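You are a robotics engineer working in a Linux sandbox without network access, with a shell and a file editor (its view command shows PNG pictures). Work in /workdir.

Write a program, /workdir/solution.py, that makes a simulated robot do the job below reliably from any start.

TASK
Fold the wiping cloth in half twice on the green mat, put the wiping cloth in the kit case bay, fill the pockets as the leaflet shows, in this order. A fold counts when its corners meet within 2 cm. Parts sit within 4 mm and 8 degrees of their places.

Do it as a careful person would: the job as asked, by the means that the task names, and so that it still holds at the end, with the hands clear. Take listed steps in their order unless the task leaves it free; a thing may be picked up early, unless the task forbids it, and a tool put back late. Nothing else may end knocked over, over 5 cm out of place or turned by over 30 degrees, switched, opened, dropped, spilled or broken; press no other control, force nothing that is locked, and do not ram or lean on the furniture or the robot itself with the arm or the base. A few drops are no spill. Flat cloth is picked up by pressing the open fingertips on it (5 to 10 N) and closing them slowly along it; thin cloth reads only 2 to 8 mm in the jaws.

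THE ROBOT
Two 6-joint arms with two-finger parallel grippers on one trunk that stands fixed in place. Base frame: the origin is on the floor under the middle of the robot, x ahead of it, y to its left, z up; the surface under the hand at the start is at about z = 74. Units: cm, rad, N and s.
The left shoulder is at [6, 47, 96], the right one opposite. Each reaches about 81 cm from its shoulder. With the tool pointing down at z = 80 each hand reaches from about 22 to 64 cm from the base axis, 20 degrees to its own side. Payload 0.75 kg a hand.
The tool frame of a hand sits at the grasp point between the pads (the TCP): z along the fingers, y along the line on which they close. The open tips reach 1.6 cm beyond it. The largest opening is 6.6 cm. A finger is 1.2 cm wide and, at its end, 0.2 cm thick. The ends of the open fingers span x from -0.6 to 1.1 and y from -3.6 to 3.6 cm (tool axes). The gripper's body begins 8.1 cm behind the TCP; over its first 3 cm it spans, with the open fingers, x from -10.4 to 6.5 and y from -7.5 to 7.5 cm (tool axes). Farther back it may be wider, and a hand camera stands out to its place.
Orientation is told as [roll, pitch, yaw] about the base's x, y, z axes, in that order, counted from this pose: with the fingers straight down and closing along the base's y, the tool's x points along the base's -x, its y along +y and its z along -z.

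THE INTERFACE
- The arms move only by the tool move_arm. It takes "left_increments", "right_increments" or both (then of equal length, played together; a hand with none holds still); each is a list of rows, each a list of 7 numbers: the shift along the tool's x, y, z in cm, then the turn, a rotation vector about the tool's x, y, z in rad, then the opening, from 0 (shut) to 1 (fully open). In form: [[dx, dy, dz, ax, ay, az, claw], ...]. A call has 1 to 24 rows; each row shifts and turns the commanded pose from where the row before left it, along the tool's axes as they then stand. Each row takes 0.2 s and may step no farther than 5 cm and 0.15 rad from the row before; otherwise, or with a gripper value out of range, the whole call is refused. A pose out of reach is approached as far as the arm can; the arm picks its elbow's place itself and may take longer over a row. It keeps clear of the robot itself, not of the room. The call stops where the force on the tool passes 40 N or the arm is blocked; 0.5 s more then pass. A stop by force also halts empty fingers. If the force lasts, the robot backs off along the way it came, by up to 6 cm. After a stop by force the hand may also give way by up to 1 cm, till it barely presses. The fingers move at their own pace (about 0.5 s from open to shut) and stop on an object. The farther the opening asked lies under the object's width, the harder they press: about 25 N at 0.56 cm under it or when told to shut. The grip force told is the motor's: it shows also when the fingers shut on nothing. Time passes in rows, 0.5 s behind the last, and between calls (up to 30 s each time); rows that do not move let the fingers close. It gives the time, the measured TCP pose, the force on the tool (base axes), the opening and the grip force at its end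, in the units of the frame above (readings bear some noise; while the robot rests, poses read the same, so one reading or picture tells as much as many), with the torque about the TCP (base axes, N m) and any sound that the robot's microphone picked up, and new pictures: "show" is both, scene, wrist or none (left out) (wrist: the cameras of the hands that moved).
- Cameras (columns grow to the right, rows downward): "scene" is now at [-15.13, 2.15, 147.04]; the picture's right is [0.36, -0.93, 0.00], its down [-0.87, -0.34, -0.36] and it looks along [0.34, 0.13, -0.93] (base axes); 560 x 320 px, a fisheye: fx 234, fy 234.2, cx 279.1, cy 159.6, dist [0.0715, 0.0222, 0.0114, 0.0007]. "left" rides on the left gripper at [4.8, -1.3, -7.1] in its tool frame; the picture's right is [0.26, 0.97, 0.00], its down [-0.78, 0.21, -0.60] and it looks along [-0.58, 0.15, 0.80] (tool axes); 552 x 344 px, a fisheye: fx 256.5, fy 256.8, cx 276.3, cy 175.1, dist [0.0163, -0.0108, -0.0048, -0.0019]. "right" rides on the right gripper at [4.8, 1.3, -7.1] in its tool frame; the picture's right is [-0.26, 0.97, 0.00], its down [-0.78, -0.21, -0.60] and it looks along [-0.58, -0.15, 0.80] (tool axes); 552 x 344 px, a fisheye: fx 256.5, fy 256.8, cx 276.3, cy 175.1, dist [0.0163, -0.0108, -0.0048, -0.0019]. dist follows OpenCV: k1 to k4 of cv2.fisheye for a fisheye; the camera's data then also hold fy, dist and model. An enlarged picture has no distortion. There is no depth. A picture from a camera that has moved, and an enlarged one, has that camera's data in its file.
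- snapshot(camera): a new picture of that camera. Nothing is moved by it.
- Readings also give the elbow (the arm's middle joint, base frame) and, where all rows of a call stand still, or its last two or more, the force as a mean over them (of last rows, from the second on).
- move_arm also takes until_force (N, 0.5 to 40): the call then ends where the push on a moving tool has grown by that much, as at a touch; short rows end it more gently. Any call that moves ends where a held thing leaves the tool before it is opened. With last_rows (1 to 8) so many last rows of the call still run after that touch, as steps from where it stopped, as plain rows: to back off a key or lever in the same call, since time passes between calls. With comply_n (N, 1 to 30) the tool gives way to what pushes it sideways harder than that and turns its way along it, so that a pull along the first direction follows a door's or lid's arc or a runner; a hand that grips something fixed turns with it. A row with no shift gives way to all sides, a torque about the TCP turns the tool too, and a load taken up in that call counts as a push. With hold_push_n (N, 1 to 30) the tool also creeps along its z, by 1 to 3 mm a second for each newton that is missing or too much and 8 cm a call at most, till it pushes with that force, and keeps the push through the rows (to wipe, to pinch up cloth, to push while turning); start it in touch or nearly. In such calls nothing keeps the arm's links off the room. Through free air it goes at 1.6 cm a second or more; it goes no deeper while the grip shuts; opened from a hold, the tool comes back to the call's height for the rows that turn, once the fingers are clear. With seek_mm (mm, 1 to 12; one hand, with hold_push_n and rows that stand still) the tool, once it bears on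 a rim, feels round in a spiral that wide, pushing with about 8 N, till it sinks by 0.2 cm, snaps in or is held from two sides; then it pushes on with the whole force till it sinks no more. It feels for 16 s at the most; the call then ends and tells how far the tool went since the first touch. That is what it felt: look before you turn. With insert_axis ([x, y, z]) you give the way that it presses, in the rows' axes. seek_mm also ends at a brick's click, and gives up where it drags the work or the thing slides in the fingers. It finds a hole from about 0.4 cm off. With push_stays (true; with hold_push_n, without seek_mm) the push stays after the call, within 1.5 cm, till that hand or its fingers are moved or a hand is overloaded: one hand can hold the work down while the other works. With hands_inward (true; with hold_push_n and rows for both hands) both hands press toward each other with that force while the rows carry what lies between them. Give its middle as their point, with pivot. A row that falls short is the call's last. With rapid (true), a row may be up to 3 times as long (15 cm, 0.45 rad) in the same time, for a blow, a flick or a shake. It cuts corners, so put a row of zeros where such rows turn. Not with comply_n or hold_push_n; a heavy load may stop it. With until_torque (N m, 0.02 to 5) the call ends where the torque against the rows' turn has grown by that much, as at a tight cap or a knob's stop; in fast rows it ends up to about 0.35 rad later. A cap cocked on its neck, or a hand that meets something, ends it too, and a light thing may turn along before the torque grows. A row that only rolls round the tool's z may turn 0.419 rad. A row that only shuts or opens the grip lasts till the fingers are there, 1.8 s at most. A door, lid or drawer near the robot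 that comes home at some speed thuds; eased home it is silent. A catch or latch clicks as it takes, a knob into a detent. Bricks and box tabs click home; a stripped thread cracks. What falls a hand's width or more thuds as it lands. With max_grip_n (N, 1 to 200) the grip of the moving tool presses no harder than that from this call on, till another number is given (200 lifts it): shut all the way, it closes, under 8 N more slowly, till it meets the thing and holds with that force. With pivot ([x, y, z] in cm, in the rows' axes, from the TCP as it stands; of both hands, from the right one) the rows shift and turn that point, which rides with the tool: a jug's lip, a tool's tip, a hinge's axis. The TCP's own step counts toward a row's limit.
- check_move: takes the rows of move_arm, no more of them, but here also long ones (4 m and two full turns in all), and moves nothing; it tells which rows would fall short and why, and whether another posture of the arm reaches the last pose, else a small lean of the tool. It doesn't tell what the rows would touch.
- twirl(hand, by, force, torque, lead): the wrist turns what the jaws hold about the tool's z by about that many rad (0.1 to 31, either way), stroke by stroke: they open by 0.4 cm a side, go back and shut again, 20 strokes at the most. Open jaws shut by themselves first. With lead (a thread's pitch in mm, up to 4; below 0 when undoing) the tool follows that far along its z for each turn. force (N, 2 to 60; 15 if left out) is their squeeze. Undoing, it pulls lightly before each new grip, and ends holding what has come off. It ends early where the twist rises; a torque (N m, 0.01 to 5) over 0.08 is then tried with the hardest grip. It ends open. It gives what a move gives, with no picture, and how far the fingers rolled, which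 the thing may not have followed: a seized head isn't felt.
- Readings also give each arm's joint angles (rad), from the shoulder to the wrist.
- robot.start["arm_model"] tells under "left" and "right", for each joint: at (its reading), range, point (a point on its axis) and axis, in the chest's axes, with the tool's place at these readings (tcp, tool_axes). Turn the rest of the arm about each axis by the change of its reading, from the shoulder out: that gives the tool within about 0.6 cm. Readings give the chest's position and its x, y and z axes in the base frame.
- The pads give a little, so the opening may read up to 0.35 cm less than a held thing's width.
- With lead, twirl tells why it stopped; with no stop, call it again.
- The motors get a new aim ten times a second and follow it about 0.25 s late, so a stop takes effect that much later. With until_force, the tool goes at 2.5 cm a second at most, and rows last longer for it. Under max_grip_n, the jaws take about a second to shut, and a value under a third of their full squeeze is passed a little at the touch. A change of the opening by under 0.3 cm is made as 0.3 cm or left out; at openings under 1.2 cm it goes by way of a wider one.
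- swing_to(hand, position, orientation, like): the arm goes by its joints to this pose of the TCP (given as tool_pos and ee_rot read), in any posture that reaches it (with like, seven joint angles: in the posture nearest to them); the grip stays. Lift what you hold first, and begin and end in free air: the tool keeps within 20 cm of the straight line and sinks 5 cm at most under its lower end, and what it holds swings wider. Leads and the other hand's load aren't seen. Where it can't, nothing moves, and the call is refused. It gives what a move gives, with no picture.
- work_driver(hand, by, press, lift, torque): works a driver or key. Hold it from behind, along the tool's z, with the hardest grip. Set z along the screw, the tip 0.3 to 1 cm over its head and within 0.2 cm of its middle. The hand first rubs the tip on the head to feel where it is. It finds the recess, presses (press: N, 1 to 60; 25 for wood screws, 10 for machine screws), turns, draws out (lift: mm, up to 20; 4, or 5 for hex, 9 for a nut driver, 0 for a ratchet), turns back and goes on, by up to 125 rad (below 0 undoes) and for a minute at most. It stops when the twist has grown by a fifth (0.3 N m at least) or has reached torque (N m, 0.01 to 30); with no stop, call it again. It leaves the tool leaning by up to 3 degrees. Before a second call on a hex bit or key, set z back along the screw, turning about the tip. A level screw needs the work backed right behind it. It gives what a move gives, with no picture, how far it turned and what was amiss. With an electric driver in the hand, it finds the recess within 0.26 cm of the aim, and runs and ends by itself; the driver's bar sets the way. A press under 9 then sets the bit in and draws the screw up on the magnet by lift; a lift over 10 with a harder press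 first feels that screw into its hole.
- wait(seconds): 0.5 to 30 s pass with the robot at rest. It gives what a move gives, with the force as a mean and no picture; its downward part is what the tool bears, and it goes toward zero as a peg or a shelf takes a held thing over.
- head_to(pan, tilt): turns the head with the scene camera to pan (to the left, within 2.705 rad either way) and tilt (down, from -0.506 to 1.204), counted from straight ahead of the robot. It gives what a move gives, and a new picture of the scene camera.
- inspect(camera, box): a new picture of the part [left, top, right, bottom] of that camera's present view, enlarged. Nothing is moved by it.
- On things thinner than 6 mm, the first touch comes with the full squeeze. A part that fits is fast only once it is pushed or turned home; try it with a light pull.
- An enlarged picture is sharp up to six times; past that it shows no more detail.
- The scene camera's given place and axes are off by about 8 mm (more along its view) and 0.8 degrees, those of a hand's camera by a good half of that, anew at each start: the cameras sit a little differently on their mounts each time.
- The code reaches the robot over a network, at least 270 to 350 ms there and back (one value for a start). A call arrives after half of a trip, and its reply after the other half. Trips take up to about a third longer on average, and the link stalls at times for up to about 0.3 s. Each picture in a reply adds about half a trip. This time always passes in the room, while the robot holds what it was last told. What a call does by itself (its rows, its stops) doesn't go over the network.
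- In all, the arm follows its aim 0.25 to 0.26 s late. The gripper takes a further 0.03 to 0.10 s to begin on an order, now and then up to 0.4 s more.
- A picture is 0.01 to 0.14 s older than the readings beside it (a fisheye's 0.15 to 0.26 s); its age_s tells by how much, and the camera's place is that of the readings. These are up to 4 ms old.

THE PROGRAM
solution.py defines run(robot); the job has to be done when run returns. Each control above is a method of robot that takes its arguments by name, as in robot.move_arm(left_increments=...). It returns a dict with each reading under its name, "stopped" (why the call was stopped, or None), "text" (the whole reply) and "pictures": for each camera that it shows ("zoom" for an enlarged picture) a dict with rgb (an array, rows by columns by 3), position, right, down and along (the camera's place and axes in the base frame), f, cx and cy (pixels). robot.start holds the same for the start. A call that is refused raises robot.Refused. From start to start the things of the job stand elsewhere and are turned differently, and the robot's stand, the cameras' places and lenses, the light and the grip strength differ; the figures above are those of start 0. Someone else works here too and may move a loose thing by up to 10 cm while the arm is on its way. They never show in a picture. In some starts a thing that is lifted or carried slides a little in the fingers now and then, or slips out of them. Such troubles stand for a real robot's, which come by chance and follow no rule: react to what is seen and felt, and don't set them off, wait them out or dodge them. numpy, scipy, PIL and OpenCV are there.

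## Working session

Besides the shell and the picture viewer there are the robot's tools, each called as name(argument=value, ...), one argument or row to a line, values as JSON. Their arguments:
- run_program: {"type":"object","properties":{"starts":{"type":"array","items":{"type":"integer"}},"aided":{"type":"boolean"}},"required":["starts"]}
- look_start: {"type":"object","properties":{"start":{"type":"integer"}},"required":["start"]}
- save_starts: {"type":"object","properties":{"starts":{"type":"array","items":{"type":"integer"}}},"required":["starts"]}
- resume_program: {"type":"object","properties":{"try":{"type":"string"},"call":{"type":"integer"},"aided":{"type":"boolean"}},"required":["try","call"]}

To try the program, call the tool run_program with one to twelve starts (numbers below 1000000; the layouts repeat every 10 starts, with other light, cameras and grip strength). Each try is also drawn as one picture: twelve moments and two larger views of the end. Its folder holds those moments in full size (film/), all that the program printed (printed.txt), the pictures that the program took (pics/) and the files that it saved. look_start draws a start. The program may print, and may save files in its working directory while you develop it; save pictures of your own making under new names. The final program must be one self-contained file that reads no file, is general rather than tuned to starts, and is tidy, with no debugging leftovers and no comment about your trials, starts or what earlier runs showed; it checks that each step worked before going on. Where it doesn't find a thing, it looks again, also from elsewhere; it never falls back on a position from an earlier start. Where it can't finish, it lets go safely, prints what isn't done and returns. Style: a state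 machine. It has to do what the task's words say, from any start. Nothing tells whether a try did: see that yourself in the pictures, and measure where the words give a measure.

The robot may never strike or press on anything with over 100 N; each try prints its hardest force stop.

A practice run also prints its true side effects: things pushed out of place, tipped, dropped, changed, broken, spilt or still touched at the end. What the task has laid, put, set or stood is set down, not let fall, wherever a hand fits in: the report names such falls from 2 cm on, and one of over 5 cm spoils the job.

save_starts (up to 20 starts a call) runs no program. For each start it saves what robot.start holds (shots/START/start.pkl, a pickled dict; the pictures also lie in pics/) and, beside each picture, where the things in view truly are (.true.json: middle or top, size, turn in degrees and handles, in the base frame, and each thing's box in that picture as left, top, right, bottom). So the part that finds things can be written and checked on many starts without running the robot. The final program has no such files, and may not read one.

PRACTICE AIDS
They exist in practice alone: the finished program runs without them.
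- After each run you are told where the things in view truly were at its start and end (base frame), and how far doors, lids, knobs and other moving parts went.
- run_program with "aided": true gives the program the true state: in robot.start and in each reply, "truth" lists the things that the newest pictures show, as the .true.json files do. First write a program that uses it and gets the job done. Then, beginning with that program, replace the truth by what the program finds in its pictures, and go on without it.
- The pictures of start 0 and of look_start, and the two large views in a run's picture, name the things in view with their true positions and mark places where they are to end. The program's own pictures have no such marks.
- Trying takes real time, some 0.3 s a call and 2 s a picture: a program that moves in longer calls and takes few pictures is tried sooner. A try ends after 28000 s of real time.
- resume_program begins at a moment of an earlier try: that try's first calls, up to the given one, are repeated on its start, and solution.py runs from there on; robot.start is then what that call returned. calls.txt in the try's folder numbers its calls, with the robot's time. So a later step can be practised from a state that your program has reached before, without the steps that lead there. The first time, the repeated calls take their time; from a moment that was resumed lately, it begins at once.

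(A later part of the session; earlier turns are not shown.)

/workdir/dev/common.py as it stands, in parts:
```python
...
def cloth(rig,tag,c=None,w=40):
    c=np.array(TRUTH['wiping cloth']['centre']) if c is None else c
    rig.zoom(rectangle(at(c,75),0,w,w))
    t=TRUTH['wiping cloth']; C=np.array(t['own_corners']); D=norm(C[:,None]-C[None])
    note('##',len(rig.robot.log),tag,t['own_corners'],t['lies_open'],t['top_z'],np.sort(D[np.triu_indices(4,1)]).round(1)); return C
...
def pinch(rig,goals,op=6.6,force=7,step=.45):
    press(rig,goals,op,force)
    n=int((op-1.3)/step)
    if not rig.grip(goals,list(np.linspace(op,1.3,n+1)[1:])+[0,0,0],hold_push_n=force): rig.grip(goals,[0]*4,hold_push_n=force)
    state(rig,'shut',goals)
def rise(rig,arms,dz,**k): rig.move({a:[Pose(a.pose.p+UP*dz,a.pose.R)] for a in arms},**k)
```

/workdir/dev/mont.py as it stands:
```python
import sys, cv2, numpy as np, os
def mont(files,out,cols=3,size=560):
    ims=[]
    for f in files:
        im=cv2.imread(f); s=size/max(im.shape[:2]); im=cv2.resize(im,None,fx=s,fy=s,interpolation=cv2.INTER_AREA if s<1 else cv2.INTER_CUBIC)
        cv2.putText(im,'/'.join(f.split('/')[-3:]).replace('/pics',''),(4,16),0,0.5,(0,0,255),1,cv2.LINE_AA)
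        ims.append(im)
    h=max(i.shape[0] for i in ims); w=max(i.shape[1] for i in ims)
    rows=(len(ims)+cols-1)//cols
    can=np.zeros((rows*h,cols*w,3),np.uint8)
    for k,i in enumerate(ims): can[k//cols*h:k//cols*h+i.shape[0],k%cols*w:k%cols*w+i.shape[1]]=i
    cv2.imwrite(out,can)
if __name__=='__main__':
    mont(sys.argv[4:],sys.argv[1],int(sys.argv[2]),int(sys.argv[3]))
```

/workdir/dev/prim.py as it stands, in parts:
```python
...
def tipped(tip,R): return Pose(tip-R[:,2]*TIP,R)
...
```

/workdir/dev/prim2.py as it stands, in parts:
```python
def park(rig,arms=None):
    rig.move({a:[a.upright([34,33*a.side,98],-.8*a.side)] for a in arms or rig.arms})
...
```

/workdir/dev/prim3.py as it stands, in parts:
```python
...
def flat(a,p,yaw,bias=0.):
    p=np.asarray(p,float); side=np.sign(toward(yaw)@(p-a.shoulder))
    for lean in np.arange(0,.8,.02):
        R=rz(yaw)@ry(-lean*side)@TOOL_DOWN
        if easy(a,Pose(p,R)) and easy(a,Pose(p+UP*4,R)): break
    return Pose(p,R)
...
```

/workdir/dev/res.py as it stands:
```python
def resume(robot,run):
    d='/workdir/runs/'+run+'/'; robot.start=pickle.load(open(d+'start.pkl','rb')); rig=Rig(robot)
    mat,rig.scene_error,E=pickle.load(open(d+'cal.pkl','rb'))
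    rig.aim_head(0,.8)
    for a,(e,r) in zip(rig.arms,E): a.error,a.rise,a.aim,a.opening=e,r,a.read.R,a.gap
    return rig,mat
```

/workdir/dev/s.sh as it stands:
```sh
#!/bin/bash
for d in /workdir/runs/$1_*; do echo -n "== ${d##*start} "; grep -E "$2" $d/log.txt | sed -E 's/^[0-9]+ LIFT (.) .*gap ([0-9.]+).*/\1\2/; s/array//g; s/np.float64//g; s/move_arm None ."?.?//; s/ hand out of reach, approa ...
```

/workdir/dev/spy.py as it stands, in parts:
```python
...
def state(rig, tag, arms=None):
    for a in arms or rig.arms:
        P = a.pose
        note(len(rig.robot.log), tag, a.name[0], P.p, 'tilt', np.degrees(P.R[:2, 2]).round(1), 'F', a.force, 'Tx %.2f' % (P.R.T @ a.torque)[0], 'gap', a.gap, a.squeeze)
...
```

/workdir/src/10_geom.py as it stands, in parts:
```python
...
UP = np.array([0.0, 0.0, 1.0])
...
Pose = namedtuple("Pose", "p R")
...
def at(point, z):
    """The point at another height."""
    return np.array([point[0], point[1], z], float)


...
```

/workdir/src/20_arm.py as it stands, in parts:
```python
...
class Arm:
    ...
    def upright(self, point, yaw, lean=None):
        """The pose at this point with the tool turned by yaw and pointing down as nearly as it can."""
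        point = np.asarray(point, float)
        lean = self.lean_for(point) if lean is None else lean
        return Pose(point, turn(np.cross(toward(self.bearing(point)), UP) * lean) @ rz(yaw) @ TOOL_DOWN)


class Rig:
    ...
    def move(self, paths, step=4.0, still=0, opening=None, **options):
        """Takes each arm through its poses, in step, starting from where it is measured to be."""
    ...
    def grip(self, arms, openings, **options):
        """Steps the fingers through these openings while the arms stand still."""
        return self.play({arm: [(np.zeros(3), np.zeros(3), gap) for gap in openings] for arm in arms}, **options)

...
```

resume_program(
  try="017_start377",
  call=88,
  aided=true,
)

```text
start 377: the program ran to its end; ended at 210 s after 19 calls; force stops 0; side effects: none; picture: runs/018_start377/film.png
truly, at the start (base frame, cm): wiping cloth middle [43.6, 4.9, 74.1], its own corners [[25.6, 20.3, 74.1], [28.3, -11.9, 74.1], [60.5, -9.9, 74.1], [57.9, 22.3, 74.1]], 100% lying open; green mat top [43.5, 5.0, 74.0], turned -90.0 degrees; kit case bay top [32.6, -28.9, 74.4], turned -83.0 degrees; kit case middle [38.4, -28.1, 76.0], turned -83.0 degrees; air duster can middle [67.7, 31.7, 78.8], turned 178.0 degrees; swab tube middle [55.0, 39.2, 78.2], turned 94.0 degrees; solvent bottle middle [62.0, 41.6, 78.2], turned -97.0 degrees; grease stick middle [45.6, 43.5, 77.7], turned -135.0 degrees; wipes box middle [23.9, 32.2, 76.9], turned 119.0 degrees; ferrule cleaner middle [22.7, 38.9, 78.0], turned 66.0 degrees; eye loupe middle [36.2, 40.8, 76.5], turned 111.0 degrees; dust cap pot middle [40.4, 29.4, 76.5], turned 153.0 degrees
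truly, at the end (base frame, cm): wiping cloth middle [31.1, -29.1, 75.6], its own corners [[37.9, -16.5, 76.7], [37.8, -31.5, 75.4], [34.5, -28.1, 74.5], [37.9, -17.7, 74.5]], 29% lying open; green mat top [43.5, 5.0, 74.0], turned -90.0 degrees; kit case bay top [32.8, -27.3, 74.4], turned -85.0 degrees; kit case middle [38.7, -26.8, 76.0], turned -85.0 degrees; air duster can middle [67.7, 31.7, 78.8], turned 178.0 degrees; swab tube middle [55.0, 39.2, 78.2], turned 94.0 degrees; solvent bottle middle [62.0, 41.6, 78.2], turned -97.0 degrees; grease stick middle [45.6, 43.5, 77.7], turned -135.0 degrees; wipes box middle [23.9, 32.2, 76.9], turned 119.0 degrees; ferrule cleaner middle [22.7, 38.9, 78.0], turned 66.0 degrees; eye loupe middle [36.2, 40.8, 76.5], turned 111.0 degrees; dust cap pot middle [40.4, 29.4, 76.5], turned 153.0 degrees; black coax jumper middle [29.1, -54.0, 74.3]; black coax plug middle [37.7, -56.4, 74.7], turned 85.0 degrees; black coax plug middle [37.7, -51.6, 74.7], turned 86.0 degrees; yellow coax plug middle [45.3, -56.4, 74.7], turned -91.0 degrees
```

```bash
cd /workdir && cut -c1-170 runs/018_start377/log.txt; python3 dev/mont.py view/m.png 4 330 $(ls runs/018_start377/pics/*zoom.png | tail -4)
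```

```text
## 2 fold2 [[28.3, 9.0, 76.1], [29.2, 9.0, 74.1], [28.9, 9.9, 74.3], [27.0, 9.7, 74.1]] 0.27 76.9 [1.  1.9 2.1 2.2 2.3 2.5]
pairs [2.5 1.  2.2 1.9] diag [2.1 2.3]
7 press r [28.56  9.09 76.08] tilt [12.5  2.1] F [-4.4 -9.7  8.2] Tx -0.18 gap 5.46 0.0
   off [array([0.09, 0.22, 0.08])]
8 shut r [30.26  7.79 76.1 ] tilt [13.1  3.1] F [0.3 8.9 9.7] Tx 0.06 gap 0.32 8.8
   depth [3.86]
yaw 0.7856018366025517 -1.248331989087261 [ 0.45  0.89 -0.  ]
9 LIFT r [ 32.9    4.08 100.15] tilt [10.1 10.1] F [ 0.1  0.9 -2.6] Tx -0.00 gap 0.32 7.5
## 10 hang3 [[32.2, 3.3, 99.7], [27.6, 8.5, 74.1], [26.8, 9.1, 74.6], [32.4, 3.8, 98.4]] 0.16 99.7 [ 1.1  1.4 25.  25.2 26.3 26.5]
## 13 half3 [[31.2, -28.0, 86.6], [34.5, -35.2, 74.9], [32.6, -32.4, 74.5], [31.4, -28.3, 85.1]] 0.22 86.6 [ 1.5  3.4 11.4 12.7 13.  14.1]
14 laid r [ 37.4  -19.5   77.59] tilt [-10.  -20.2] F [-3.6 -3.5  0.9] Tx -0.11 gap 0.32 8.2
## 15 laid3 [[36.1, -19.0, 77.5], [37.7, -32.7, 75.4], [34.3, -29.3, 74.5], [36.1, -19.5, 76.1]] 0.28 80.1 [ 1.5  4.9 10.1 10.9 13.3 14. ]
## 19 bay [[37.9, -16.5, 76.7], [37.8, -31.5, 75.4], [34.5, -28.1, 74.5], [37.9, -17.7, 74.5]] 0.29 79.9 [ 2.5  4.8 10.9 12.3 13.8 15.1]
MISS3 pairs [ 2.5  4.8 15.1 10.9] diag [12.3 13.8] 0.29 79.9
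wall 136.30859851837158
```

View /workdir/view/m.png

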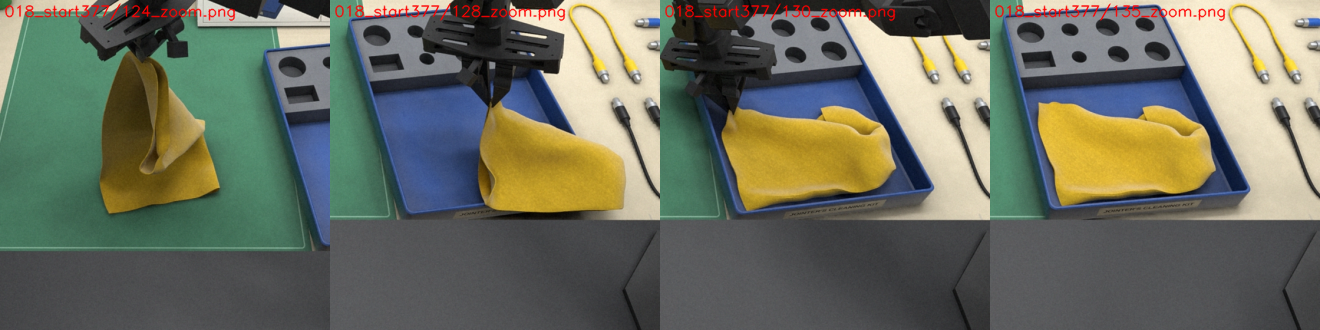

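```bash
cd /workdir && grep -h "fold1" runs/017_start*/log.txt | cut -c1-130; grep -h -A0 -E "press|shut" runs/017_start377/log.txt runs/017_start224/log.txt | cut -c1-140; f=""; for s in 201 212 235 377; do f="$f $(ls runs/017_start$s/pics/*zoom.png | tail -6 | head -2)"; done;  python3 dev/mont.py view/m.png 4 400 $f
```

```text
## 50 fold1 [[29.7, 17.5, 74.1], [28.9, -14.7, 74.1], [28.9, -15.0, 75.1], [29.7, 15.9, 75.7]] 0.52 75.7 [ 1.   2.3 30.7 30.9 32.2
## 50 fold1 [[30.1, 16.8, 74.1], [30.9, -15.5, 74.1], [30.0, -15.1, 74.3], [30.4, 16.0, 75.8]] 0.53 75.9 [ 1.   1.9 31.1 31.5 31.9
## 50 fold1 [[29.4, 18.3, 74.1], [30.4, -14.0, 74.1], [30.0, -13.4, 75.2], [30.2, 17.7, 75.8]] 0.52 76.0 [ 1.3  2.  31.1 31.7 31.7
## 50 fold1 [[28.8, 16.2, 74.1], [30.1, -16.2, 74.1], [29.1, -16.1, 75.3], [28.8, 15.2, 75.5]] 0.54 76.0 [ 1.6  1.7 31.3 31.5 32.3
## 50 fold1 [[29.0, 22.6, 74.1], [30.3, -9.3, 74.1], [30.3, -8.9, 75.4], [30.7, 22.5, 76.0]] 0.52 76.0 [ 1.4  2.6 31.4 31.6 31.9 3
## 50 fold1 [[16.7, 32.0, 74.1], [35.6, 5.7, 74.1], [29.5, 15.6, 75.1], [35.0, 32.8, 97.1]] 0.46 97.4 [11.7 20.8 28.5 29.4 32.4 35
## 50 fold1 [[29.4, 18.1, 74.1], [31.1, -14.2, 74.1], [30.6, -14.4, 75.6], [33.7, 17.3, 74.4]] 0.49 76.1 [ 1.6  4.4 31.6 31.9 32.3
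## 50 fold1 [[29.5, 20.2, 74.1], [30.2, -12.1, 74.1], [29.5, -12.0, 74.8], [29.7, 18.9, 75.7]] 0.53 75.8 [ 1.   2.1 30.9 31.  32.2
36 press l [55.37 17.79 75.78] tilt [-1.7 -0.1] F [-0.6  0.9 11.6] Tx 0.13 gap 4.76 0.1
36 press r [ 56.01 -11.05  75.89] tilt [-1.4 11.9] F [-9.  -6.   6.7] Tx -0.08 gap 4.79 0.4
--
37 shut l [53.24 17.73 75.83] tilt [-1.5 -0.1] F [ 8.4 -2.7  9.1] Tx 0.11 gap 0.32 10.1
37 shut r [ 53.82 -11.07  75.96] tilt [-1.6 12.1] F [8.3 4.5 8.4] Tx -0.05 gap 0.35 10.2
--
73 press l [51.54  7.35 76.16] tilt [ -2.3 -30.3] F [-3.4  5.3  7.8] Tx -0.03 gap 5.21 0.1
73 press r [50.41 -4.92 76.1 ] tilt [-2.9 30.2] F [-5.7 -7.   8.6] Tx 0.03 gap 5.18 0.1
--
74 shut l [49.62  6.79 76.21] tilt [ -1.3 -31.1] F [ 6.  -1.8  9.7] Tx 0.11 gap 0.45 8.5
74 shut r [48.5  -4.48 76.04] tilt [-2.1 30.9] F [ 8.4  2.1 10.1] Tx -0.11 gap 0.8 17.9
--
95 press r [37.14 -4.51 76.01] tilt [-0.4  7.3] F [-2.9 -5.5 10.2] Tx 0.29 gap 5.56 1.7
--
96 shut r [37.67 -1.41 76.56] tilt [0.7 8.4] F [-2.5 -6.1 10.8] Tx -0.07 gap 0.32 29.4
--
36 press l [55.27 15.6  75.79] tilt [-1.8 -0.3] F [-6.   4.1  6.6] Tx -0.08 gap 4.8 0.0
36 press r [ 56.08 -13.17  75.86] tilt [-2.1  8.2] F [-12.9  -8.4  10.3] Tx 0.12 gap 4.72 0.0
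--
37 shut l [52.88 15.28 75.97] tilt [-2.1 -0.6] F [ 7.8 -4.9  8.7] Tx 0.08 gap 0.23 33.2
37 shut r [ 54.26 -13.1   75.91] tilt [-1.1  8.5] F [8.4 4.3 9.4] Tx -0.10 gap 0.45 8.7
--
65 press l [50.72  7.73 76.18] tilt [  0.6 -30.3] F [-7.3  6.8  7.7] Tx 0.05 gap 5.17 0.2
65 press r [51.99 -3.9  75.98] tilt [-5.6 30.1] F [-4.2 -6.2  9.9] Tx 0.19 gap 5.1 0.0
--
66 shut l [48.9   6.81 76.22] tilt [  1.8 -31.2] F [ 7.6 -2.8 11.5] Tx 0.09 gap 0.62 11.7
66 shut r [49.93 -3.66 76.02] tilt [-4.7 31. ] F [8.1 4.5 9.6] Tx -0.12 gap 0.45 3.5
--
87 press r [42.09 -2.94 75.93] tilt [-7.5  0.9] F [-8.2 -9.6 10.2] Tx 0.18 gap 5.45 0.0
--
88 shut r [40.02 -3.19 75.87] tilt [-6.8  1.6] F [ 7.4  6.4 11. ] Tx -0.20 gap 0.97 33.3
```

View /workdir/view/m.png

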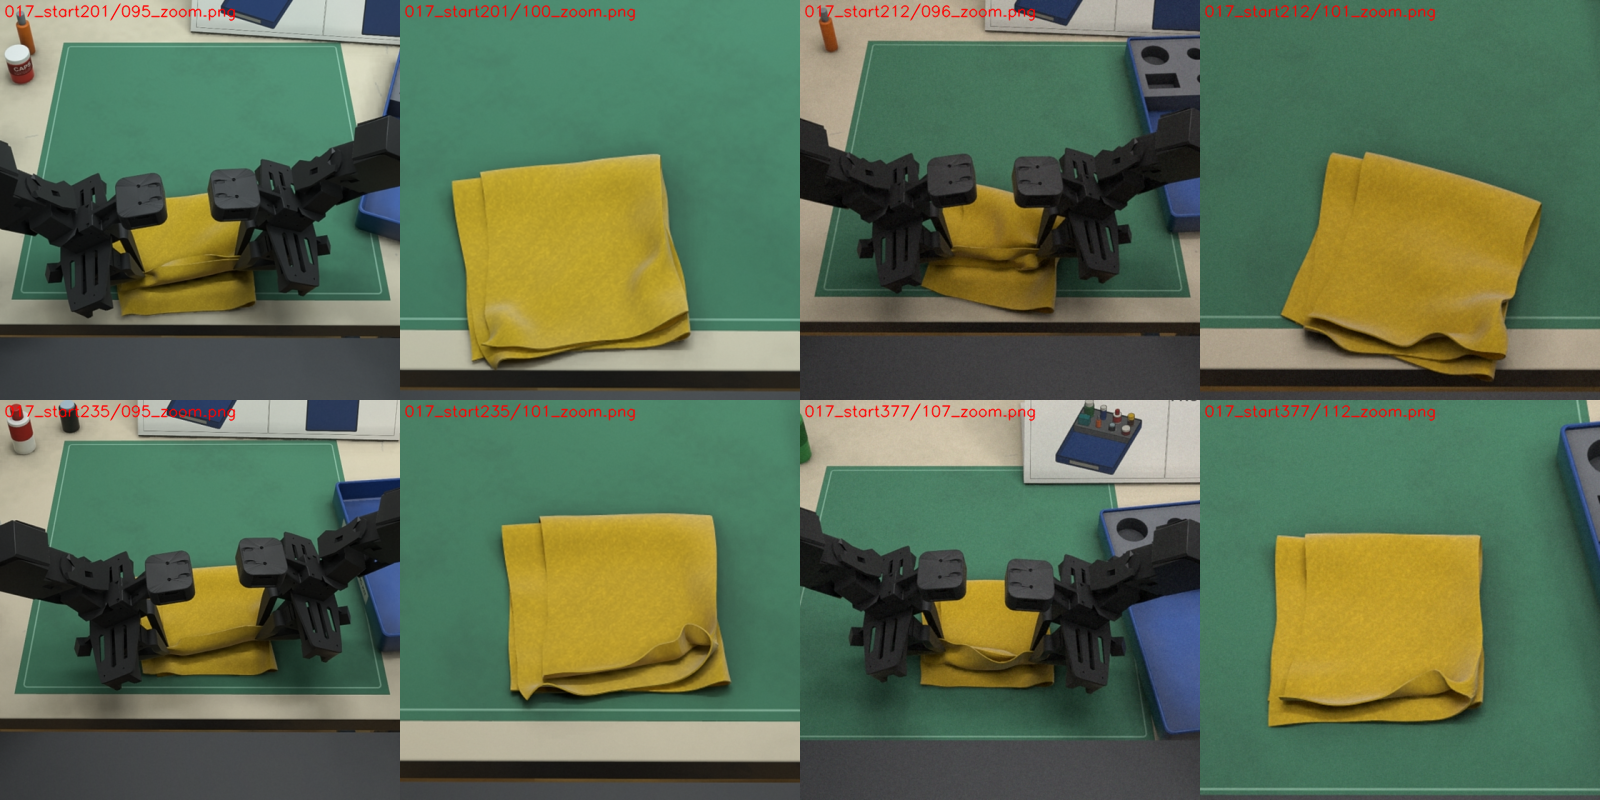

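```bash
cd /workdir && ls runs | sed 's/_start.*//' | uniq -c | tr '\n' ' '; for r in 009 010 011 012; do echo $r; grep -h -E "## [0-9]+ (fold1|laid1|fold2|bay)" runs/${r}_*/log.txt | cut -c1-112 | head -9; done; grep -h turned runs/017_start*/log.txt | cut -c1-112
```

```text
      1 002       3 003       3 004       6 005       6 006      12 007       9 008       8 009       8 010       8 011       8 012      12 013       8 014       8 015       8 016       8 017       1 018 009
010
## 37 laid1 [[60.4, -2.9, 74.1], [28.2, 0.0, 74.1], [27.1, -0.7, 74.2], [59.3, -3.3, 74.2]] 0.52 77.0 [ 1.2  1.3
## 43 fold1 [[59.6, -2.9, 74.1], [27.5, 1.7, 74.1], [26.5, 1.1, 74.2], [58.4, -3.2, 74.2]] 0.54 75.6 [ 1.2  1.2 
## 62 fold2 [[52.0, 9.7, 74.1], [40.7, 13.8, 74.3], [45.0, -10.3, 74.2], [45.9, -6.6, 74.2]] 0.37 76.9 [ 3.8 12.
## 80 bay [[40.6, -42.5, 74.5], [37.1, -23.3, 75.1], [40.0, -31.5, 74.5], [33.9, -38.7, 76.9]] 0.21 79.6 [ 8.1  
## 37 laid1 [[60.0, -2.9, 74.1], [27.7, -0.7, 74.1], [27.0, -1.4, 74.2], [58.9, -3.1, 74.2]] 0.5 77.2 [ 1.   1.1
## 43 fold1 [[59.9, -2.7, 74.1], [27.6, -0.8, 74.1], [26.8, -1.4, 74.2], [58.8, -2.9, 74.2]] 0.54 75.6 [ 1.   1.
## 62 fold2 [[49.4, 11.4, 74.1], [46.3, 8.7, 74.1], [39.4, -6.8, 74.1], [43.2, -6.9, 74.1]] 0.33 78.4 [ 3.8  4.1
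## 80 bay [[49.7, -34.6, 74.5], [45.9, -28.7, 74.5], [38.0, -33.3, 74.5], [41.2, -38.1, 77.0]] 0.19 79.4 [ 6.3  
## 37 laid1 [[58.2, -1.8, 74.1], [26.1, 0.9, 74.1], [24.8, -0.5, 74.1], [57.0, -2.9, 74.1]] 0.5 77.1 [ 1.6  1.9 
011
## 39 laid1 [[58.2, 0.6, 80.4], [27.0, -6.5, 81.7], [31.2, -15.5, 82.2], [60.8, -7.0, 84.5]] 0.24 96.8 [ 9.   9.
## 44 fold1 [[60.0, 1.2, 74.7], [30.1, -7.0, 74.1], [33.9, -15.5, 74.1], [62.1, -7.9, 74.1]] 0.39 77.9 [ 9.3  9.
## 74 fold2 [[47.3, 4.0, 74.5], [39.1, 0.8, 74.1], [41.1, -10.2, 74.1], [46.6, -3.8, 74.1]] 0.3 79.3 [ 7.8  8.4 
## 38 laid1 [[53.3, 3.7, 76.1], [23.2, -4.0, 81.0], [24.9, -12.1, 81.1], [56.0, -7.9, 77.5]] 0.29 94.5 [ 8.3 12.
## 43 fold1 [[54.7, 4.4, 74.2], [23.6, -2.1, 74.1], [26.4, -12.1, 74.1], [56.8, -9.8, 74.1]] 0.42 78.2 [10.4 14.
## 38 laid1 [[53.6, -4.3, 78.7], [23.3, -8.1, 86.6], [23.7, -8.1, 84.4], [52.9, -6.5, 80.0]] 0.27 98.4 [ 2.2  2.
## 43 fold1 [[54.8, -6.4, 74.1], [24.2, -7.1, 74.1], [25.1, -8.3, 74.1], [53.2, -6.6, 74.1]] 0.44 77.6 [ 1.5  1.
## 73 fold2 [[46.9, 3.5, 74.1], [34.9, 14.2, 74.7], [37.3, -10.8, 75.4], [44.7, -10.8, 74.1]] 0.44 77.5 [ 7.5 14
## 38 laid1 [[53.1, -2.5, 75.0], [22.1, -3.5, 83.4], [24.2, -13.9, 81.2], [54.5, -8.0, 75.8]] 0.28 94.9 [ 5.7 10
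012
## 40 fold1 [[53.0, 16.7, 74.3], [29.7, -5.9, 74.3], [29.7, -6.8, 74.1], [53.0, 15.7, 74.1]] 0.54 75.8 [ 0.9  1.
## 56 fold2 [[34.1, 1.6, 74.8], [31.2, -0.4, 74.3], [30.6, -1.6, 74.1], [39.8, -4.8, 74.8]] 0.25 77.8 [1.4 3.6 4
## 73 bay [[34.3, 1.5, 74.9], [31.2, -0.3, 74.3], [30.6, -1.6, 74.1], [39.3, -4.8, 74.7]] 0.26 77.7 [1.4 3.6 4.9
## 41 fold1 [[51.6, 17.5, 74.2], [29.1, -5.6, 74.3], [29.4, -6.2, 74.1], [53.7, 6.8, 74.1]] 0.52 75.4 [ 0.7 10.9
## 57 fold2 [[36.4, -4.2, 74.6], [29.4, -5.4, 74.3], [29.7, -6.1, 74.1], [37.0, -6.4, 74.6]] 0.25 77.9 [0.8 2.3 
## 75 bay [[52.1, -21.6, 77.0], [49.2, -25.9, 74.6], [49.1, -26.3, 74.5], [50.8, -21.8, 75.9]] 0.32 77.0 [0.4 1.
## 40 fold1 [[52.9, 17.2, 74.3], [29.7, -5.5, 74.3], [29.6, -6.4, 74.1], [52.9, 16.0, 74.1]] 0.54 75.7 [ 0.9  1.
## 56 fold2 [[27.0, -10.4, 74.1], [30.3, -5.2, 74.3], [30.1, -6.3, 74.1], [41.7, -7.4, 74.5]] 0.29 77.1 [ 1.1  5
## 75 bay [[27.1, -10.5, 74.1], [30.3, -5.3, 74.3], [30.1, -6.4, 74.1], [41.7, -7.3, 74.5]] 0.28 78.3 [ 1.1  5.1
## 58 turned [[54.0, 9.3, 74.1], [22.1, 4.6, 74.0], [21.4, 5.2, 74.6], [52.5, 9.1, 75.6]] 0.51 77.1 [ 1.1  2.1 3
## 58 turned [[53.8, 9.1, 74.1], [22.0, 4.6, 74.0], [22.2, 5.9, 74.2], [53.1, 8.8, 75.7]] 0.52 76.3 [ 1.3  1.8 3
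## 58 turned [[51.6, 9.9, 74.1], [20.1, 5.6, 74.1], [20.2, 6.4, 74.8], [51.1, 8.9, 75.8]] 0.5 75.9 [ 1.1  2.  31
## 58 turned [[53.3, 8.7, 74.1], [21.4, 4.3, 73.5], [21.0, 6.0, 74.3], [52.3, 8.6, 75.5]] 0.53 76.6 [ 1.7  1.9 3
## 58 turned [[53.9, 14.7, 74.1], [21.9, 10.6, 74.0], [22.2, 11.5, 74.8], [53.7, 13.4, 76.0]] 0.48 77.2 [ 1.2  2
## 66 turned [[55.6, 8.6, 74.1], [23.8, 8.2, 74.1], [24.3, 9.1, 74.9], [55.3, 7.2, 76.0]] 0.5 76.3 [ 1.3  2.4 31
## 58 turned [[46.9, 12.2, 74.2], [23.2, 7.0, 74.1], [34.3, 10.4, 75.2], [58.8, -3.4, 75.1]] 0.44 77.6 [11.7 12.
## 66 turned [[52.7, 7.3, 74.1], [23.8, 7.4, 74.1], [35.2, 9.4, 75.1], [58.4, -4.8, 75.2]] 0.45 77.5 [11.6 13.4 
## 58 turned [[51.2, 9.9, 74.1], [19.2, 5.7, 74.1], [18.6, 7.2, 75.0], [50.2, 10.3, 75.5]] 0.53 76.7 [ 1.8  1.8 
## 58 turned [[51.4, 12.8, 74.1], [19.4, 8.5, 74.1], [19.0, 9.5, 74.8], [50.2, 12.7, 75.6]] 0.52 76.9 [ 1.3  1.9
## 66 turned [[52.6, 8.7, 74.1], [20.6, 7.8, 74.1], [20.5, 8.9, 74.8], [51.5, 8.6, 75.7]] 0.51 76.7 [ 1.3  1.9 3
```

```bash
cd /workdir && ls -la --time-style=+%H:%M dev/e*.py | awk '{print $6,$7}' | sort | tr '\n' ' '; ls -d --time-style=+%H:%M -l runs/0*/ | awk '{print $6,$7}' | sed 's/_start.*//' | uniq -f1 | tr '\n' ' '; for e in 9 10; do echo; echo "--- e$e"; grep -v "^ *#" dev/e$e.py | sed -n '/def fold2/,/^def [a-eg-z]/p' | head -34 | cut -c1-230; done
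```

```text
17:56 dev/e1.py 18:05 dev/e2.py 18:16 dev/e3.py 18:31 dev/e4.py 18:48 dev/e5.py 18:59 dev/e6.py 19:36 dev/e7.py 19:55 dev/e8.py 20:07 dev/e9.py 20:18 dev/e10.py 20:35 dev/e11.py 20:52 dev/e12.py 21:05 dev/e13.py 21:15 dev/e14.py 21:30 dev/e15.py 17:51 runs/002 17:53 runs/003 18:02 runs/004 18:12 runs/005 18:21 runs/006 18:33 runs/007 18:51 runs/008 19:33 runs/009 19:47 runs/010 20:02 runs/011 20:13 runs/012 20:27 runs/013 20:43 runs/014 21:00 runs/015 21:12 runs/016 21:24 runs/017 21:39 runs/018 
--- e9
def fold2_path(L,e1,n,yaw,D,length,lean_end,over=0.):
    r=length/2-D; hinge=e1+n*length/2; out=[]
    for t in np.linspace(0,1,9)[1:]:
        tip=at(hinge-n*(r+over*t)*np.cos(t*np.pi),74.5+t*1.1+(r-2.0)*np.sin(t*np.pi))
        out.append(tip_pose(L,tip,tilt(n,np.interp(t,[0,.2,.5,.9],[0,.35,0,-lean_end]))@rz(yaw)@TOOL_DOWN))
    return out
def main(robot):

--- e10
```

```bash
cd /workdir && sed -n '1,14p' dev/e7.py | cut -c1-220 | head -0; grep -n -i -E "pinch|var" dev/e7.py dev/e8.py dev/e12.py dev/e5.py dev/e6.py | cut -c1-210; for d in runs/009_* ; do grep -h -E "VAR|fold2|LIFT" $d/log.txt | sed -E 's/^[0-9]+ LIFT (.) .*gap ([0-9.]+).*/\1\2/' | cut -c1-110 | tr '\n' '|'; echo; done
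```

```text
dev/e7.py:34:    pinch(rig,P,op,5,.6)
dev/e7.py:41:    op2,f2=[(4.3,5),(5.5,5),(4.3,9),(5.5,9)][v%4]; note('VAR2',op2,f2)
dev/e7.py:44:    pinch(rig,P,op2,f2,.6)
dev/e7.py:50:    t=NO//100%3; op3=[5,6.6][NO%2]; note('VAR3',t,op3)
dev/e7.py:55:    pinch(rig,P,op3,8,.6)
dev/e8.py:9:def edge_pinch(rig,E,op,force,pinned,thick,margin=.7):
dev/e8.py:48:    op,pinned=[(5,0),(4.3,1),(5.5,1),(3.4,1)][v%4]; note('VAR',op,pinned); deep=(op-.7 if pinned else op/2-.7)
dev/e8.py:52:    edge_pinch(rig,{a:(M[a],-u*a.side,heading(d)) for a in rig.arms},op,6,pinned,.15,margin=1.0)
dev/e8.py:63:    edge_pinch(rig,{R:(e+u*lo,u,heading(d))},op,7,pinned,.3); rig.snapshot(R)
dev/e8.py:66:    edge_pinch(rig,{L:(e+u*hi,-u,heading(d))},op,7,pinned,.3); rig.snapshot(L)
dev/e12.py:3:    high,sweep=[(6,0),(9,0),(6,1),(9,1)][v%4]; force=[3,6][NO//100%2]; note('VAR',high,sweep,force)
dev/e12.py:18:    edge_pinch2(rig,{a:(E[a],N[a],Rs[a]) for a in E},op,7,.3)
dev/e5.py:2:    "G: arm->pinch point; lift, hang and lay travelling along d so that the middle ends at end"
dev/e5.py:24:    note('VAR',op,force,bias)
dev/e5.py:27:    pinch(rig,P,op,force)
dev/e5.py:32:    op2=[3.3,4.5,6.6][NO%3]; note('VAR2',op2)
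dev/e5.py:35:    pinch(rig,P,op2,force)
```

```bash
cd /workdir && sed -n '41,49p' dev/e7.py | cut -c1-240;  sed -n '58,76p' dev/e8.py | cut -c1-240; for d in runs/010_* runs/011_* ; do echo -n "${d##*/} "; grep -h -E "VAR|fold2" $d/log.txt | sed -E 's/^[0-9]+ LIFT (.) .*gap ([0-9.]+).*/\1\2/' | cut -c1-110 | tr '\n' '|'; echo; done
```

```text
    op2,f2=[(4.3,5),(5.5,5),(4.3,9),(5.5,9)][v%4]; note('VAR2',op2,f2)
    P={a:Pose(e+u*(8+5.9*a.side),rz(heading(d)+1.571*a.side)@ry(.35)@TOOL_DOWN) for a in rig.arms}
    rig.move({a:[Pose(at(g.p+u*a.side*5,85),g.R),Pose(at(g.p,81),g.R)] for a,g in P.items()},opening=op2)
    pinch(rig,P,op2,f2,.6)
    yc=max(0,mat[1]-7)
    if not carry(rig,P,toward(np.pi),np.array([max(32,mat[0]-16),yc,0]),16.2-op2/2,-heading(d),74.4,tag='2',shrink=1): return
    rig.move({a:[Pose(at(a.pose.p+[3,10*a.side,0],94),a.pose.R)] for a in rig.arms}); home(0)
    C=cloth(rig,'fold2',w=30); c=at(TRUTH['wiping cloth']['centre'],76.5)
    bay=TRUTH['kit case bay']; B=np.array(bay['top']); k=B-TRUTH['kit case']['centre']; ax=unit(np.cross(UP,k*[1,1,0]))
    rig.move({a:[a.upright([36,30*a.side,98],0)] for a in rig.arms})
    C=cloth(rig,'fold1')
    l=C[np.argsort(C[:,0])]; n_,f_=l[:2].mean(0),l[2:].mean(0); d=unit(f_-n_); u=np.cross(UP,d); e=(n_+f_)/2
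    im=rig.zoom(rectangle(at(e+u*8,75),0,30,30)); s=np.arange(-4,22,.05); y=sample(yellow_mask(im).astype(float),im.project(at(e,74.2)+s[:,None]*u))>.5
    lo,hi=s[y][[0,-1]]; note('edges',lo,hi)
    edge_pinch(rig,{R:(e+u*lo,u,heading(d))},op,7,pinned,.3); rig.snapshot(R)
    Rt={a:turn(np.cross(-u*a.side,UP)*.75)@rz(heading(d))@TOOL_DOWN for a in rig.arms}
    rig.move({R:[tipped(tip_of(R)+UP*.7,Rt[R])]},step=1,still=1); state(rig,'tilted',[R])
    edge_pinch(rig,{L:(e+u*hi,-u,heading(d))},op,7,pinned,.3); rig.snapshot(L)
    rig.move({L:[tipped(tip_of(L)+UP*.7,Rt[L])]},step=1,still=1)
    T={a:(tip_of(a),turn(np.cross(-u*a.side,UP)*.6)@rz(heading(d))@TOOL_DOWN) for a in rig.arms}
    if not carry(rig,T,toward(np.pi),np.array([max(32,mat[0]-16),max(0,mat[1]-7),0]),16.2,-heading(d),74.4,tag='2'): return
    rig.move({a:[Pose(at(a.pose.p+[3,10*a.side,0],94),a.pose.R)] for a in rig.arms}); home(0)
    C=cloth(rig,'fold2',w=30)
010_start601 VAR2 4.3 5|## 62 fold2 [[52.0, 9.7, 74.1], [40.7, 13.8, 74.3], [45.0, -10.3, 74.2], [45.9, -6.6, 74.2]] 0.37 76.9 [ 3.8 1|VAR3 0 6.6|
010_start612 VAR2 5.5 5|## 62 fold2 [[49.4, 11.4, 74.1], [46.3, 8.7, 74.1], [39.4, -6.8, 74.1], [43.2, -6.9, 74.1]] 0.33 78.4 [ 3.8  4|VAR3 0 5|
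010_start627 VAR2 4.3 9|## 62 fold2 [[50.1, 13.4, 74.1], [42.6, 13.5, 74.1], [44.0, -10.6, 74.2], [45.0, -7.4, 74.3]] 0.37 77.4 [ 3.4 |VAR3 0 6.6|
010_start723 VAR2 4.3 9|## 62 fold2 [[50.0, 8.6, 74.1], [40.1, 6.5, 74.1], [45.1, -10.2, 74.2], [42.6, -9.5, 74.3]] 0.35 77.7 [ 2.6 10|VAR3 1 6.6|
010_start730 VAR2 5.5 9|## 63 fold2 [[49.4, 8.0, 74.1], [47.6, 7.3, 74.1], [42.1, -2.4, 74.3], [44.2, -3.0, 74.1]] 0.32 77.3 [ 1.9  2.|VAR3 1 5|
010_start734 VAR2 5.5 9|## 62 fold2 [[47.7, 14.7, 74.1], [41.0, 7.7, 75.9], [41.2, -10.9, 74.3], [39.6, -12.4, 74.1]] 0.39 77.2 [ 2.2 |VAR3 1 5|
010_start805 VAR2 4.3 5|
010_start816 VAR2 5.5 5|## 63 fold2 [[49.1, 3.6, 74.1], [38.8, 4.5, 74.1], [41.9, -6.9, 74.1], [44.2, -5.1, 74.1]] 0.31 77.4 [ 2.9 10.|VAR3 2 5|
011_start101 VAR 5 0|## 74 fold2 [[47.3, 4.0, 74.5], [39.1, 0.8, 74.1], [41.1, -10.2, 74.1], [46.6, -3.8, 74.1]] 0.3 79.3 [ 7.8  8.|
011_start113 VAR 4.3 1|
011_start124 VAR 5.5 1|## 73 fold2 [[46.9, 3.5, 74.1], [34.9, 14.2, 74.7], [37.3, -10.8, 75.4], [44.7, -10.8, 74.1]] 0.44 77.5 [ 7.5 |
011_start135 VAR 3.4 1|
011_start146 VAR 5 0|## 75 fold2 [[46.8, 4.7, 74.1], [31.5, 12.2, 74.3], [39.5, -10.3, 74.1], [45.1, -7.7, 74.1]] 0.36 77.6 [ 6.2 1|
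011_start157 VAR 4.3 1|
011_start162 VAR 5.5 1|
011_start178 VAR 3.4 1|
```

```bash
cd /workdir && cat > dev/e16.py <<'E'
def pat(rig,a,p,force,secs,lean=0):
    g=tipped(at(p,74.3),a.upright(at(p,76),-1.2*a.side,lean).R)
    rig.move({a:[Pose(g.p+UP*6,g.R)]},opening=0); rig.move({a:[Pose(g.p+UP*2.5,g.R)]},step=2,still=1); rig.move({a:[Pose(g.p+UP*.6,g.R)]},step=.5,still=1)
    rig.grip([a],[0]*int(secs*5),hold_push_n=force); state(rig,'pat',[a]); rise(rig,[a],7,step=2)
def main(robot):
    rig,mat=resume(robot,'017_start377'); L,R=rig.arms; c=np.array([36,4,74]); C=cloth(rig,'fold1',c,40)
    for back,force,secs in ((1.2,10,2),(3,20,4.6)):
        pat(rig,L,C[3]+[back,-.8,0],force,secs); park(rig,[L]); C=cloth(rig,'pat',c,40)
    for a,y,op,force in ((L,12,6.6,15),(R,-5,4.5,28),(L,3.5,6.6,28)):
        g=flat(a,[32.4,y,75.9],0,.008); rig.move({a:[Pose(at(g.p,84),g.R)]},opening=op)
        pinch(rig,{a:g},op,force,.45); rise(rig,[a],6,step=1.5,still=2); state(rig,'LIFT',[a]); cloth(rig,'up',at(g.p,76),22)
        rig.move({a:[Pose(g.p+UP*1,g.R)]},step=1.5); rig.grip([a],[2,3,3]); rise(rig,[a],8); park(rig,[a])
    cloth(rig,'end',c,40)
E
dev/build.sh dev/common.py dev/prim.py dev/prim2.py dev/prim3.py dev/prim4.py dev/res.py dev/e16.py
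```

```text
built
```

resume_program(
  try="017_start377",
  call=49,
  aided=true,
)

```text
start 377: the program ran to its end; ended at 203 s after 53 calls; force stops 0; side effects: none; picture: runs/019_start377/film.png
truly, at the start (base frame, cm): wiping cloth middle [43.6, 4.9, 74.1], its own corners [[25.6, 20.3, 74.1], [28.3, -11.9, 74.1], [60.5, -9.9, 74.1], [57.9, 22.3, 74.1]], 100% lying open; green mat top [43.5, 5.0, 74.0], turned -90.0 degrees; kit case bay top [32.6, -28.9, 74.4], turned -83.0 degrees; kit case middle [38.4, -28.1, 76.0], turned -83.0 degrees; air duster can middle [67.7, 31.7, 78.8], turned 178.0 degrees; swab tube middle [55.0, 39.2, 78.2], turned 94.0 degrees; solvent bottle middle [62.0, 41.6, 78.2], turned -97.0 degrees; grease stick middle [45.6, 43.5, 77.7], turned -135.0 degrees; wipes box middle [23.9, 32.2, 76.9], turned 119.0 degrees; ferrule cleaner middle [22.7, 38.9, 78.0], turned 66.0 degrees; eye loupe middle [36.2, 40.8, 76.5], turned 111.0 degrees; dust cap pot middle [40.4, 29.4, 76.5], turned 153.0 degrees
truly, at the end (base frame, cm): wiping cloth middle [34.1, 3.6, 74.4], its own corners [[25.5, 17.9, 74.1], [27.7, -11.5, 74.1], [25.2, -9.0, 75.0], [25.7, 17.4, 75.2]], 50% lying open; green mat top [43.5, 5.0, 74.0], turned -90.0 degrees; kit case bay top [32.6, -28.9, 74.4], turned -83.0 degrees; kit case middle [38.4, -28.1, 76.0], turned -83.0 degrees; air duster can middle [67.7, 31.7, 78.8], turned 178.0 degrees; swab tube middle [55.0, 39.2, 78.2], turned 94.0 degrees; solvent bottle middle [62.0, 41.6, 78.2], turned -97.0 degrees; grease stick middle [45.6, 43.5, 77.7], turned -135.0 degrees; wipes box middle [23.9, 32.2, 76.9], turned 119.0 degrees; ferrule cleaner middle [22.7, 38.9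, 78.0], turned 66.0 degrees; eye loupe middle [36.2, 40.8, 76.5], turned 111.0 degrees; dust cap pot middle [40.4, 29.4, 76.5], turned 153.0 degrees; black coax plug middle [37.7, -51.6, 74.7], turned 86.0 degrees; yellow coax plug middle [45.3, -51.6, 74.7], turned -93.0 degrees; black coax jumper middle [29.1, -54.0, 74.3]; black coax plug middle [37.7, -56.4, 74.7], turned 85.0 degrees
```

```bash
cd /workdir && grep -v "off" runs/019_start377/log.txt | cut -c1-125; python3 dev/mont.py view/m.png 4 380 $(ls runs/019_start377/pics/*zoom.png | tail -4)
```

```text
## 2 fold1 [[29.5, 20.2, 74.1], [30.2, -12.1, 74.1], [29.5, -12.0, 74.8], [29.7, 18.9, 75.7]] 0.53 75.8 [ 1.   2.1 30.9 31.  
6 pat l [31.1  17.73 76.01] tilt [ 0.3 -0.6] F [ 0.2 -1.9  8.3] Tx -0.08 gap 0.0 22.1
## 9 pat [[29.2, 20.5, 74.1], [30.1, -11.8, 74.1], [29.3, -11.8, 74.8], [29.3, 19.3, 75.7]] 0.53 75.8 [ 1.1  2.  31.1 31.2 32
13 pat l [32.92 17.68 76.  ] tilt [ 1.4 -1.4] F [-4.9  5.1 22.3] Tx 0.06 gap 0.0 22.7
## 16 pat [[29.2, 20.5, 74.1], [30.1, -11.8, 74.1], [29.3, -11.7, 74.8], [29.3, 19.3, 75.7]] 0.52 75.8 [ 1.1  2.  31.  31.2 3
21 press l [32.45 11.73 76.05] tilt [ 0.4 -0.5] F [-1.7  2.5 14.6] Tx -0.22 gap 6.58 0.6
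22 shut l [32.71 11.66 76.05] tilt [ 0.6 -0.9] F [-0.7  0.9 19.1] Tx -0.20 gap 0.91 29.0
23 LIFT l [31.92 12.65 79.33] tilt [-1.2  1.4] F [ 1.7 -3.1 -3.3] Tx 0.09 gap 0.84 28.3
## 24 up [[26.9, 16.6, 74.1], [28.2, -8.9, 74.1], [27.1, -8.6, 74.8], [27.5, 15.4, 74.3]] 0.47 80.4 [ 1.3  1.4 24.  24.3 25.2
33 press r [32.78 -4.27 75.92] tilt [1.  1.8] F [-5.  -8.6 30. ] Tx 0.89 gap 4.55 2.4
34 shut r [33.05 -3.75 75.87] tilt [1.8 2.9] F [-0.7 -5.1 30.4] Tx 0.19 gap 0.73 8.9
35 LIFT r [31.79 -5.48 77.07] tilt [-1.  -1.6] F [ 3.4  4.1 -3. ] Tx -0.13 gap 0.38 29.0
## 36 up [[27.0, 19.8, 74.1], [27.7, -8.1, 74.1], [28.6, -7.4, 78.2], [27.4, 19.1, 75.1]] 0.48 78.2 [ 1.3  4.3 26.7 27.2 27.6
45 press l [32.77  2.8  76.16] tilt [ 1.  -1.9] F [-5.3  7.8 30.3] Tx -1.24 gap 6.61 0.0
46 shut l [33.28  2.37 76.09] tilt [ 1.7 -2.9] F [-1.   2.8 29.5] Tx -0.24 gap 0.7 14.6
47 LIFT l [31.99  4.12 77.18] tilt [-0.9  1.4] F [ 3.1 -4.8 -1.3] Tx 0.14 gap 0.21 29.3
## 48 up [[25.5, 17.9, 74.1], [27.7, -11.5, 74.1], [25.2, -9.0, 75.1], [25.7, 17.5, 75.2]] 0.5 77.3 [ 1.2  3.7 26.5 26.9 29.1
## 53 end [[25.5, 17.9, 74.1], [27.7, -11.5, 74.1], [25.2, -9.0, 75.0], [25.7, 17.4, 75.2]] 0.5 77.3 [ 1.2  3.6 26.4 26.9 29.
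wall 221.46836853027344
```

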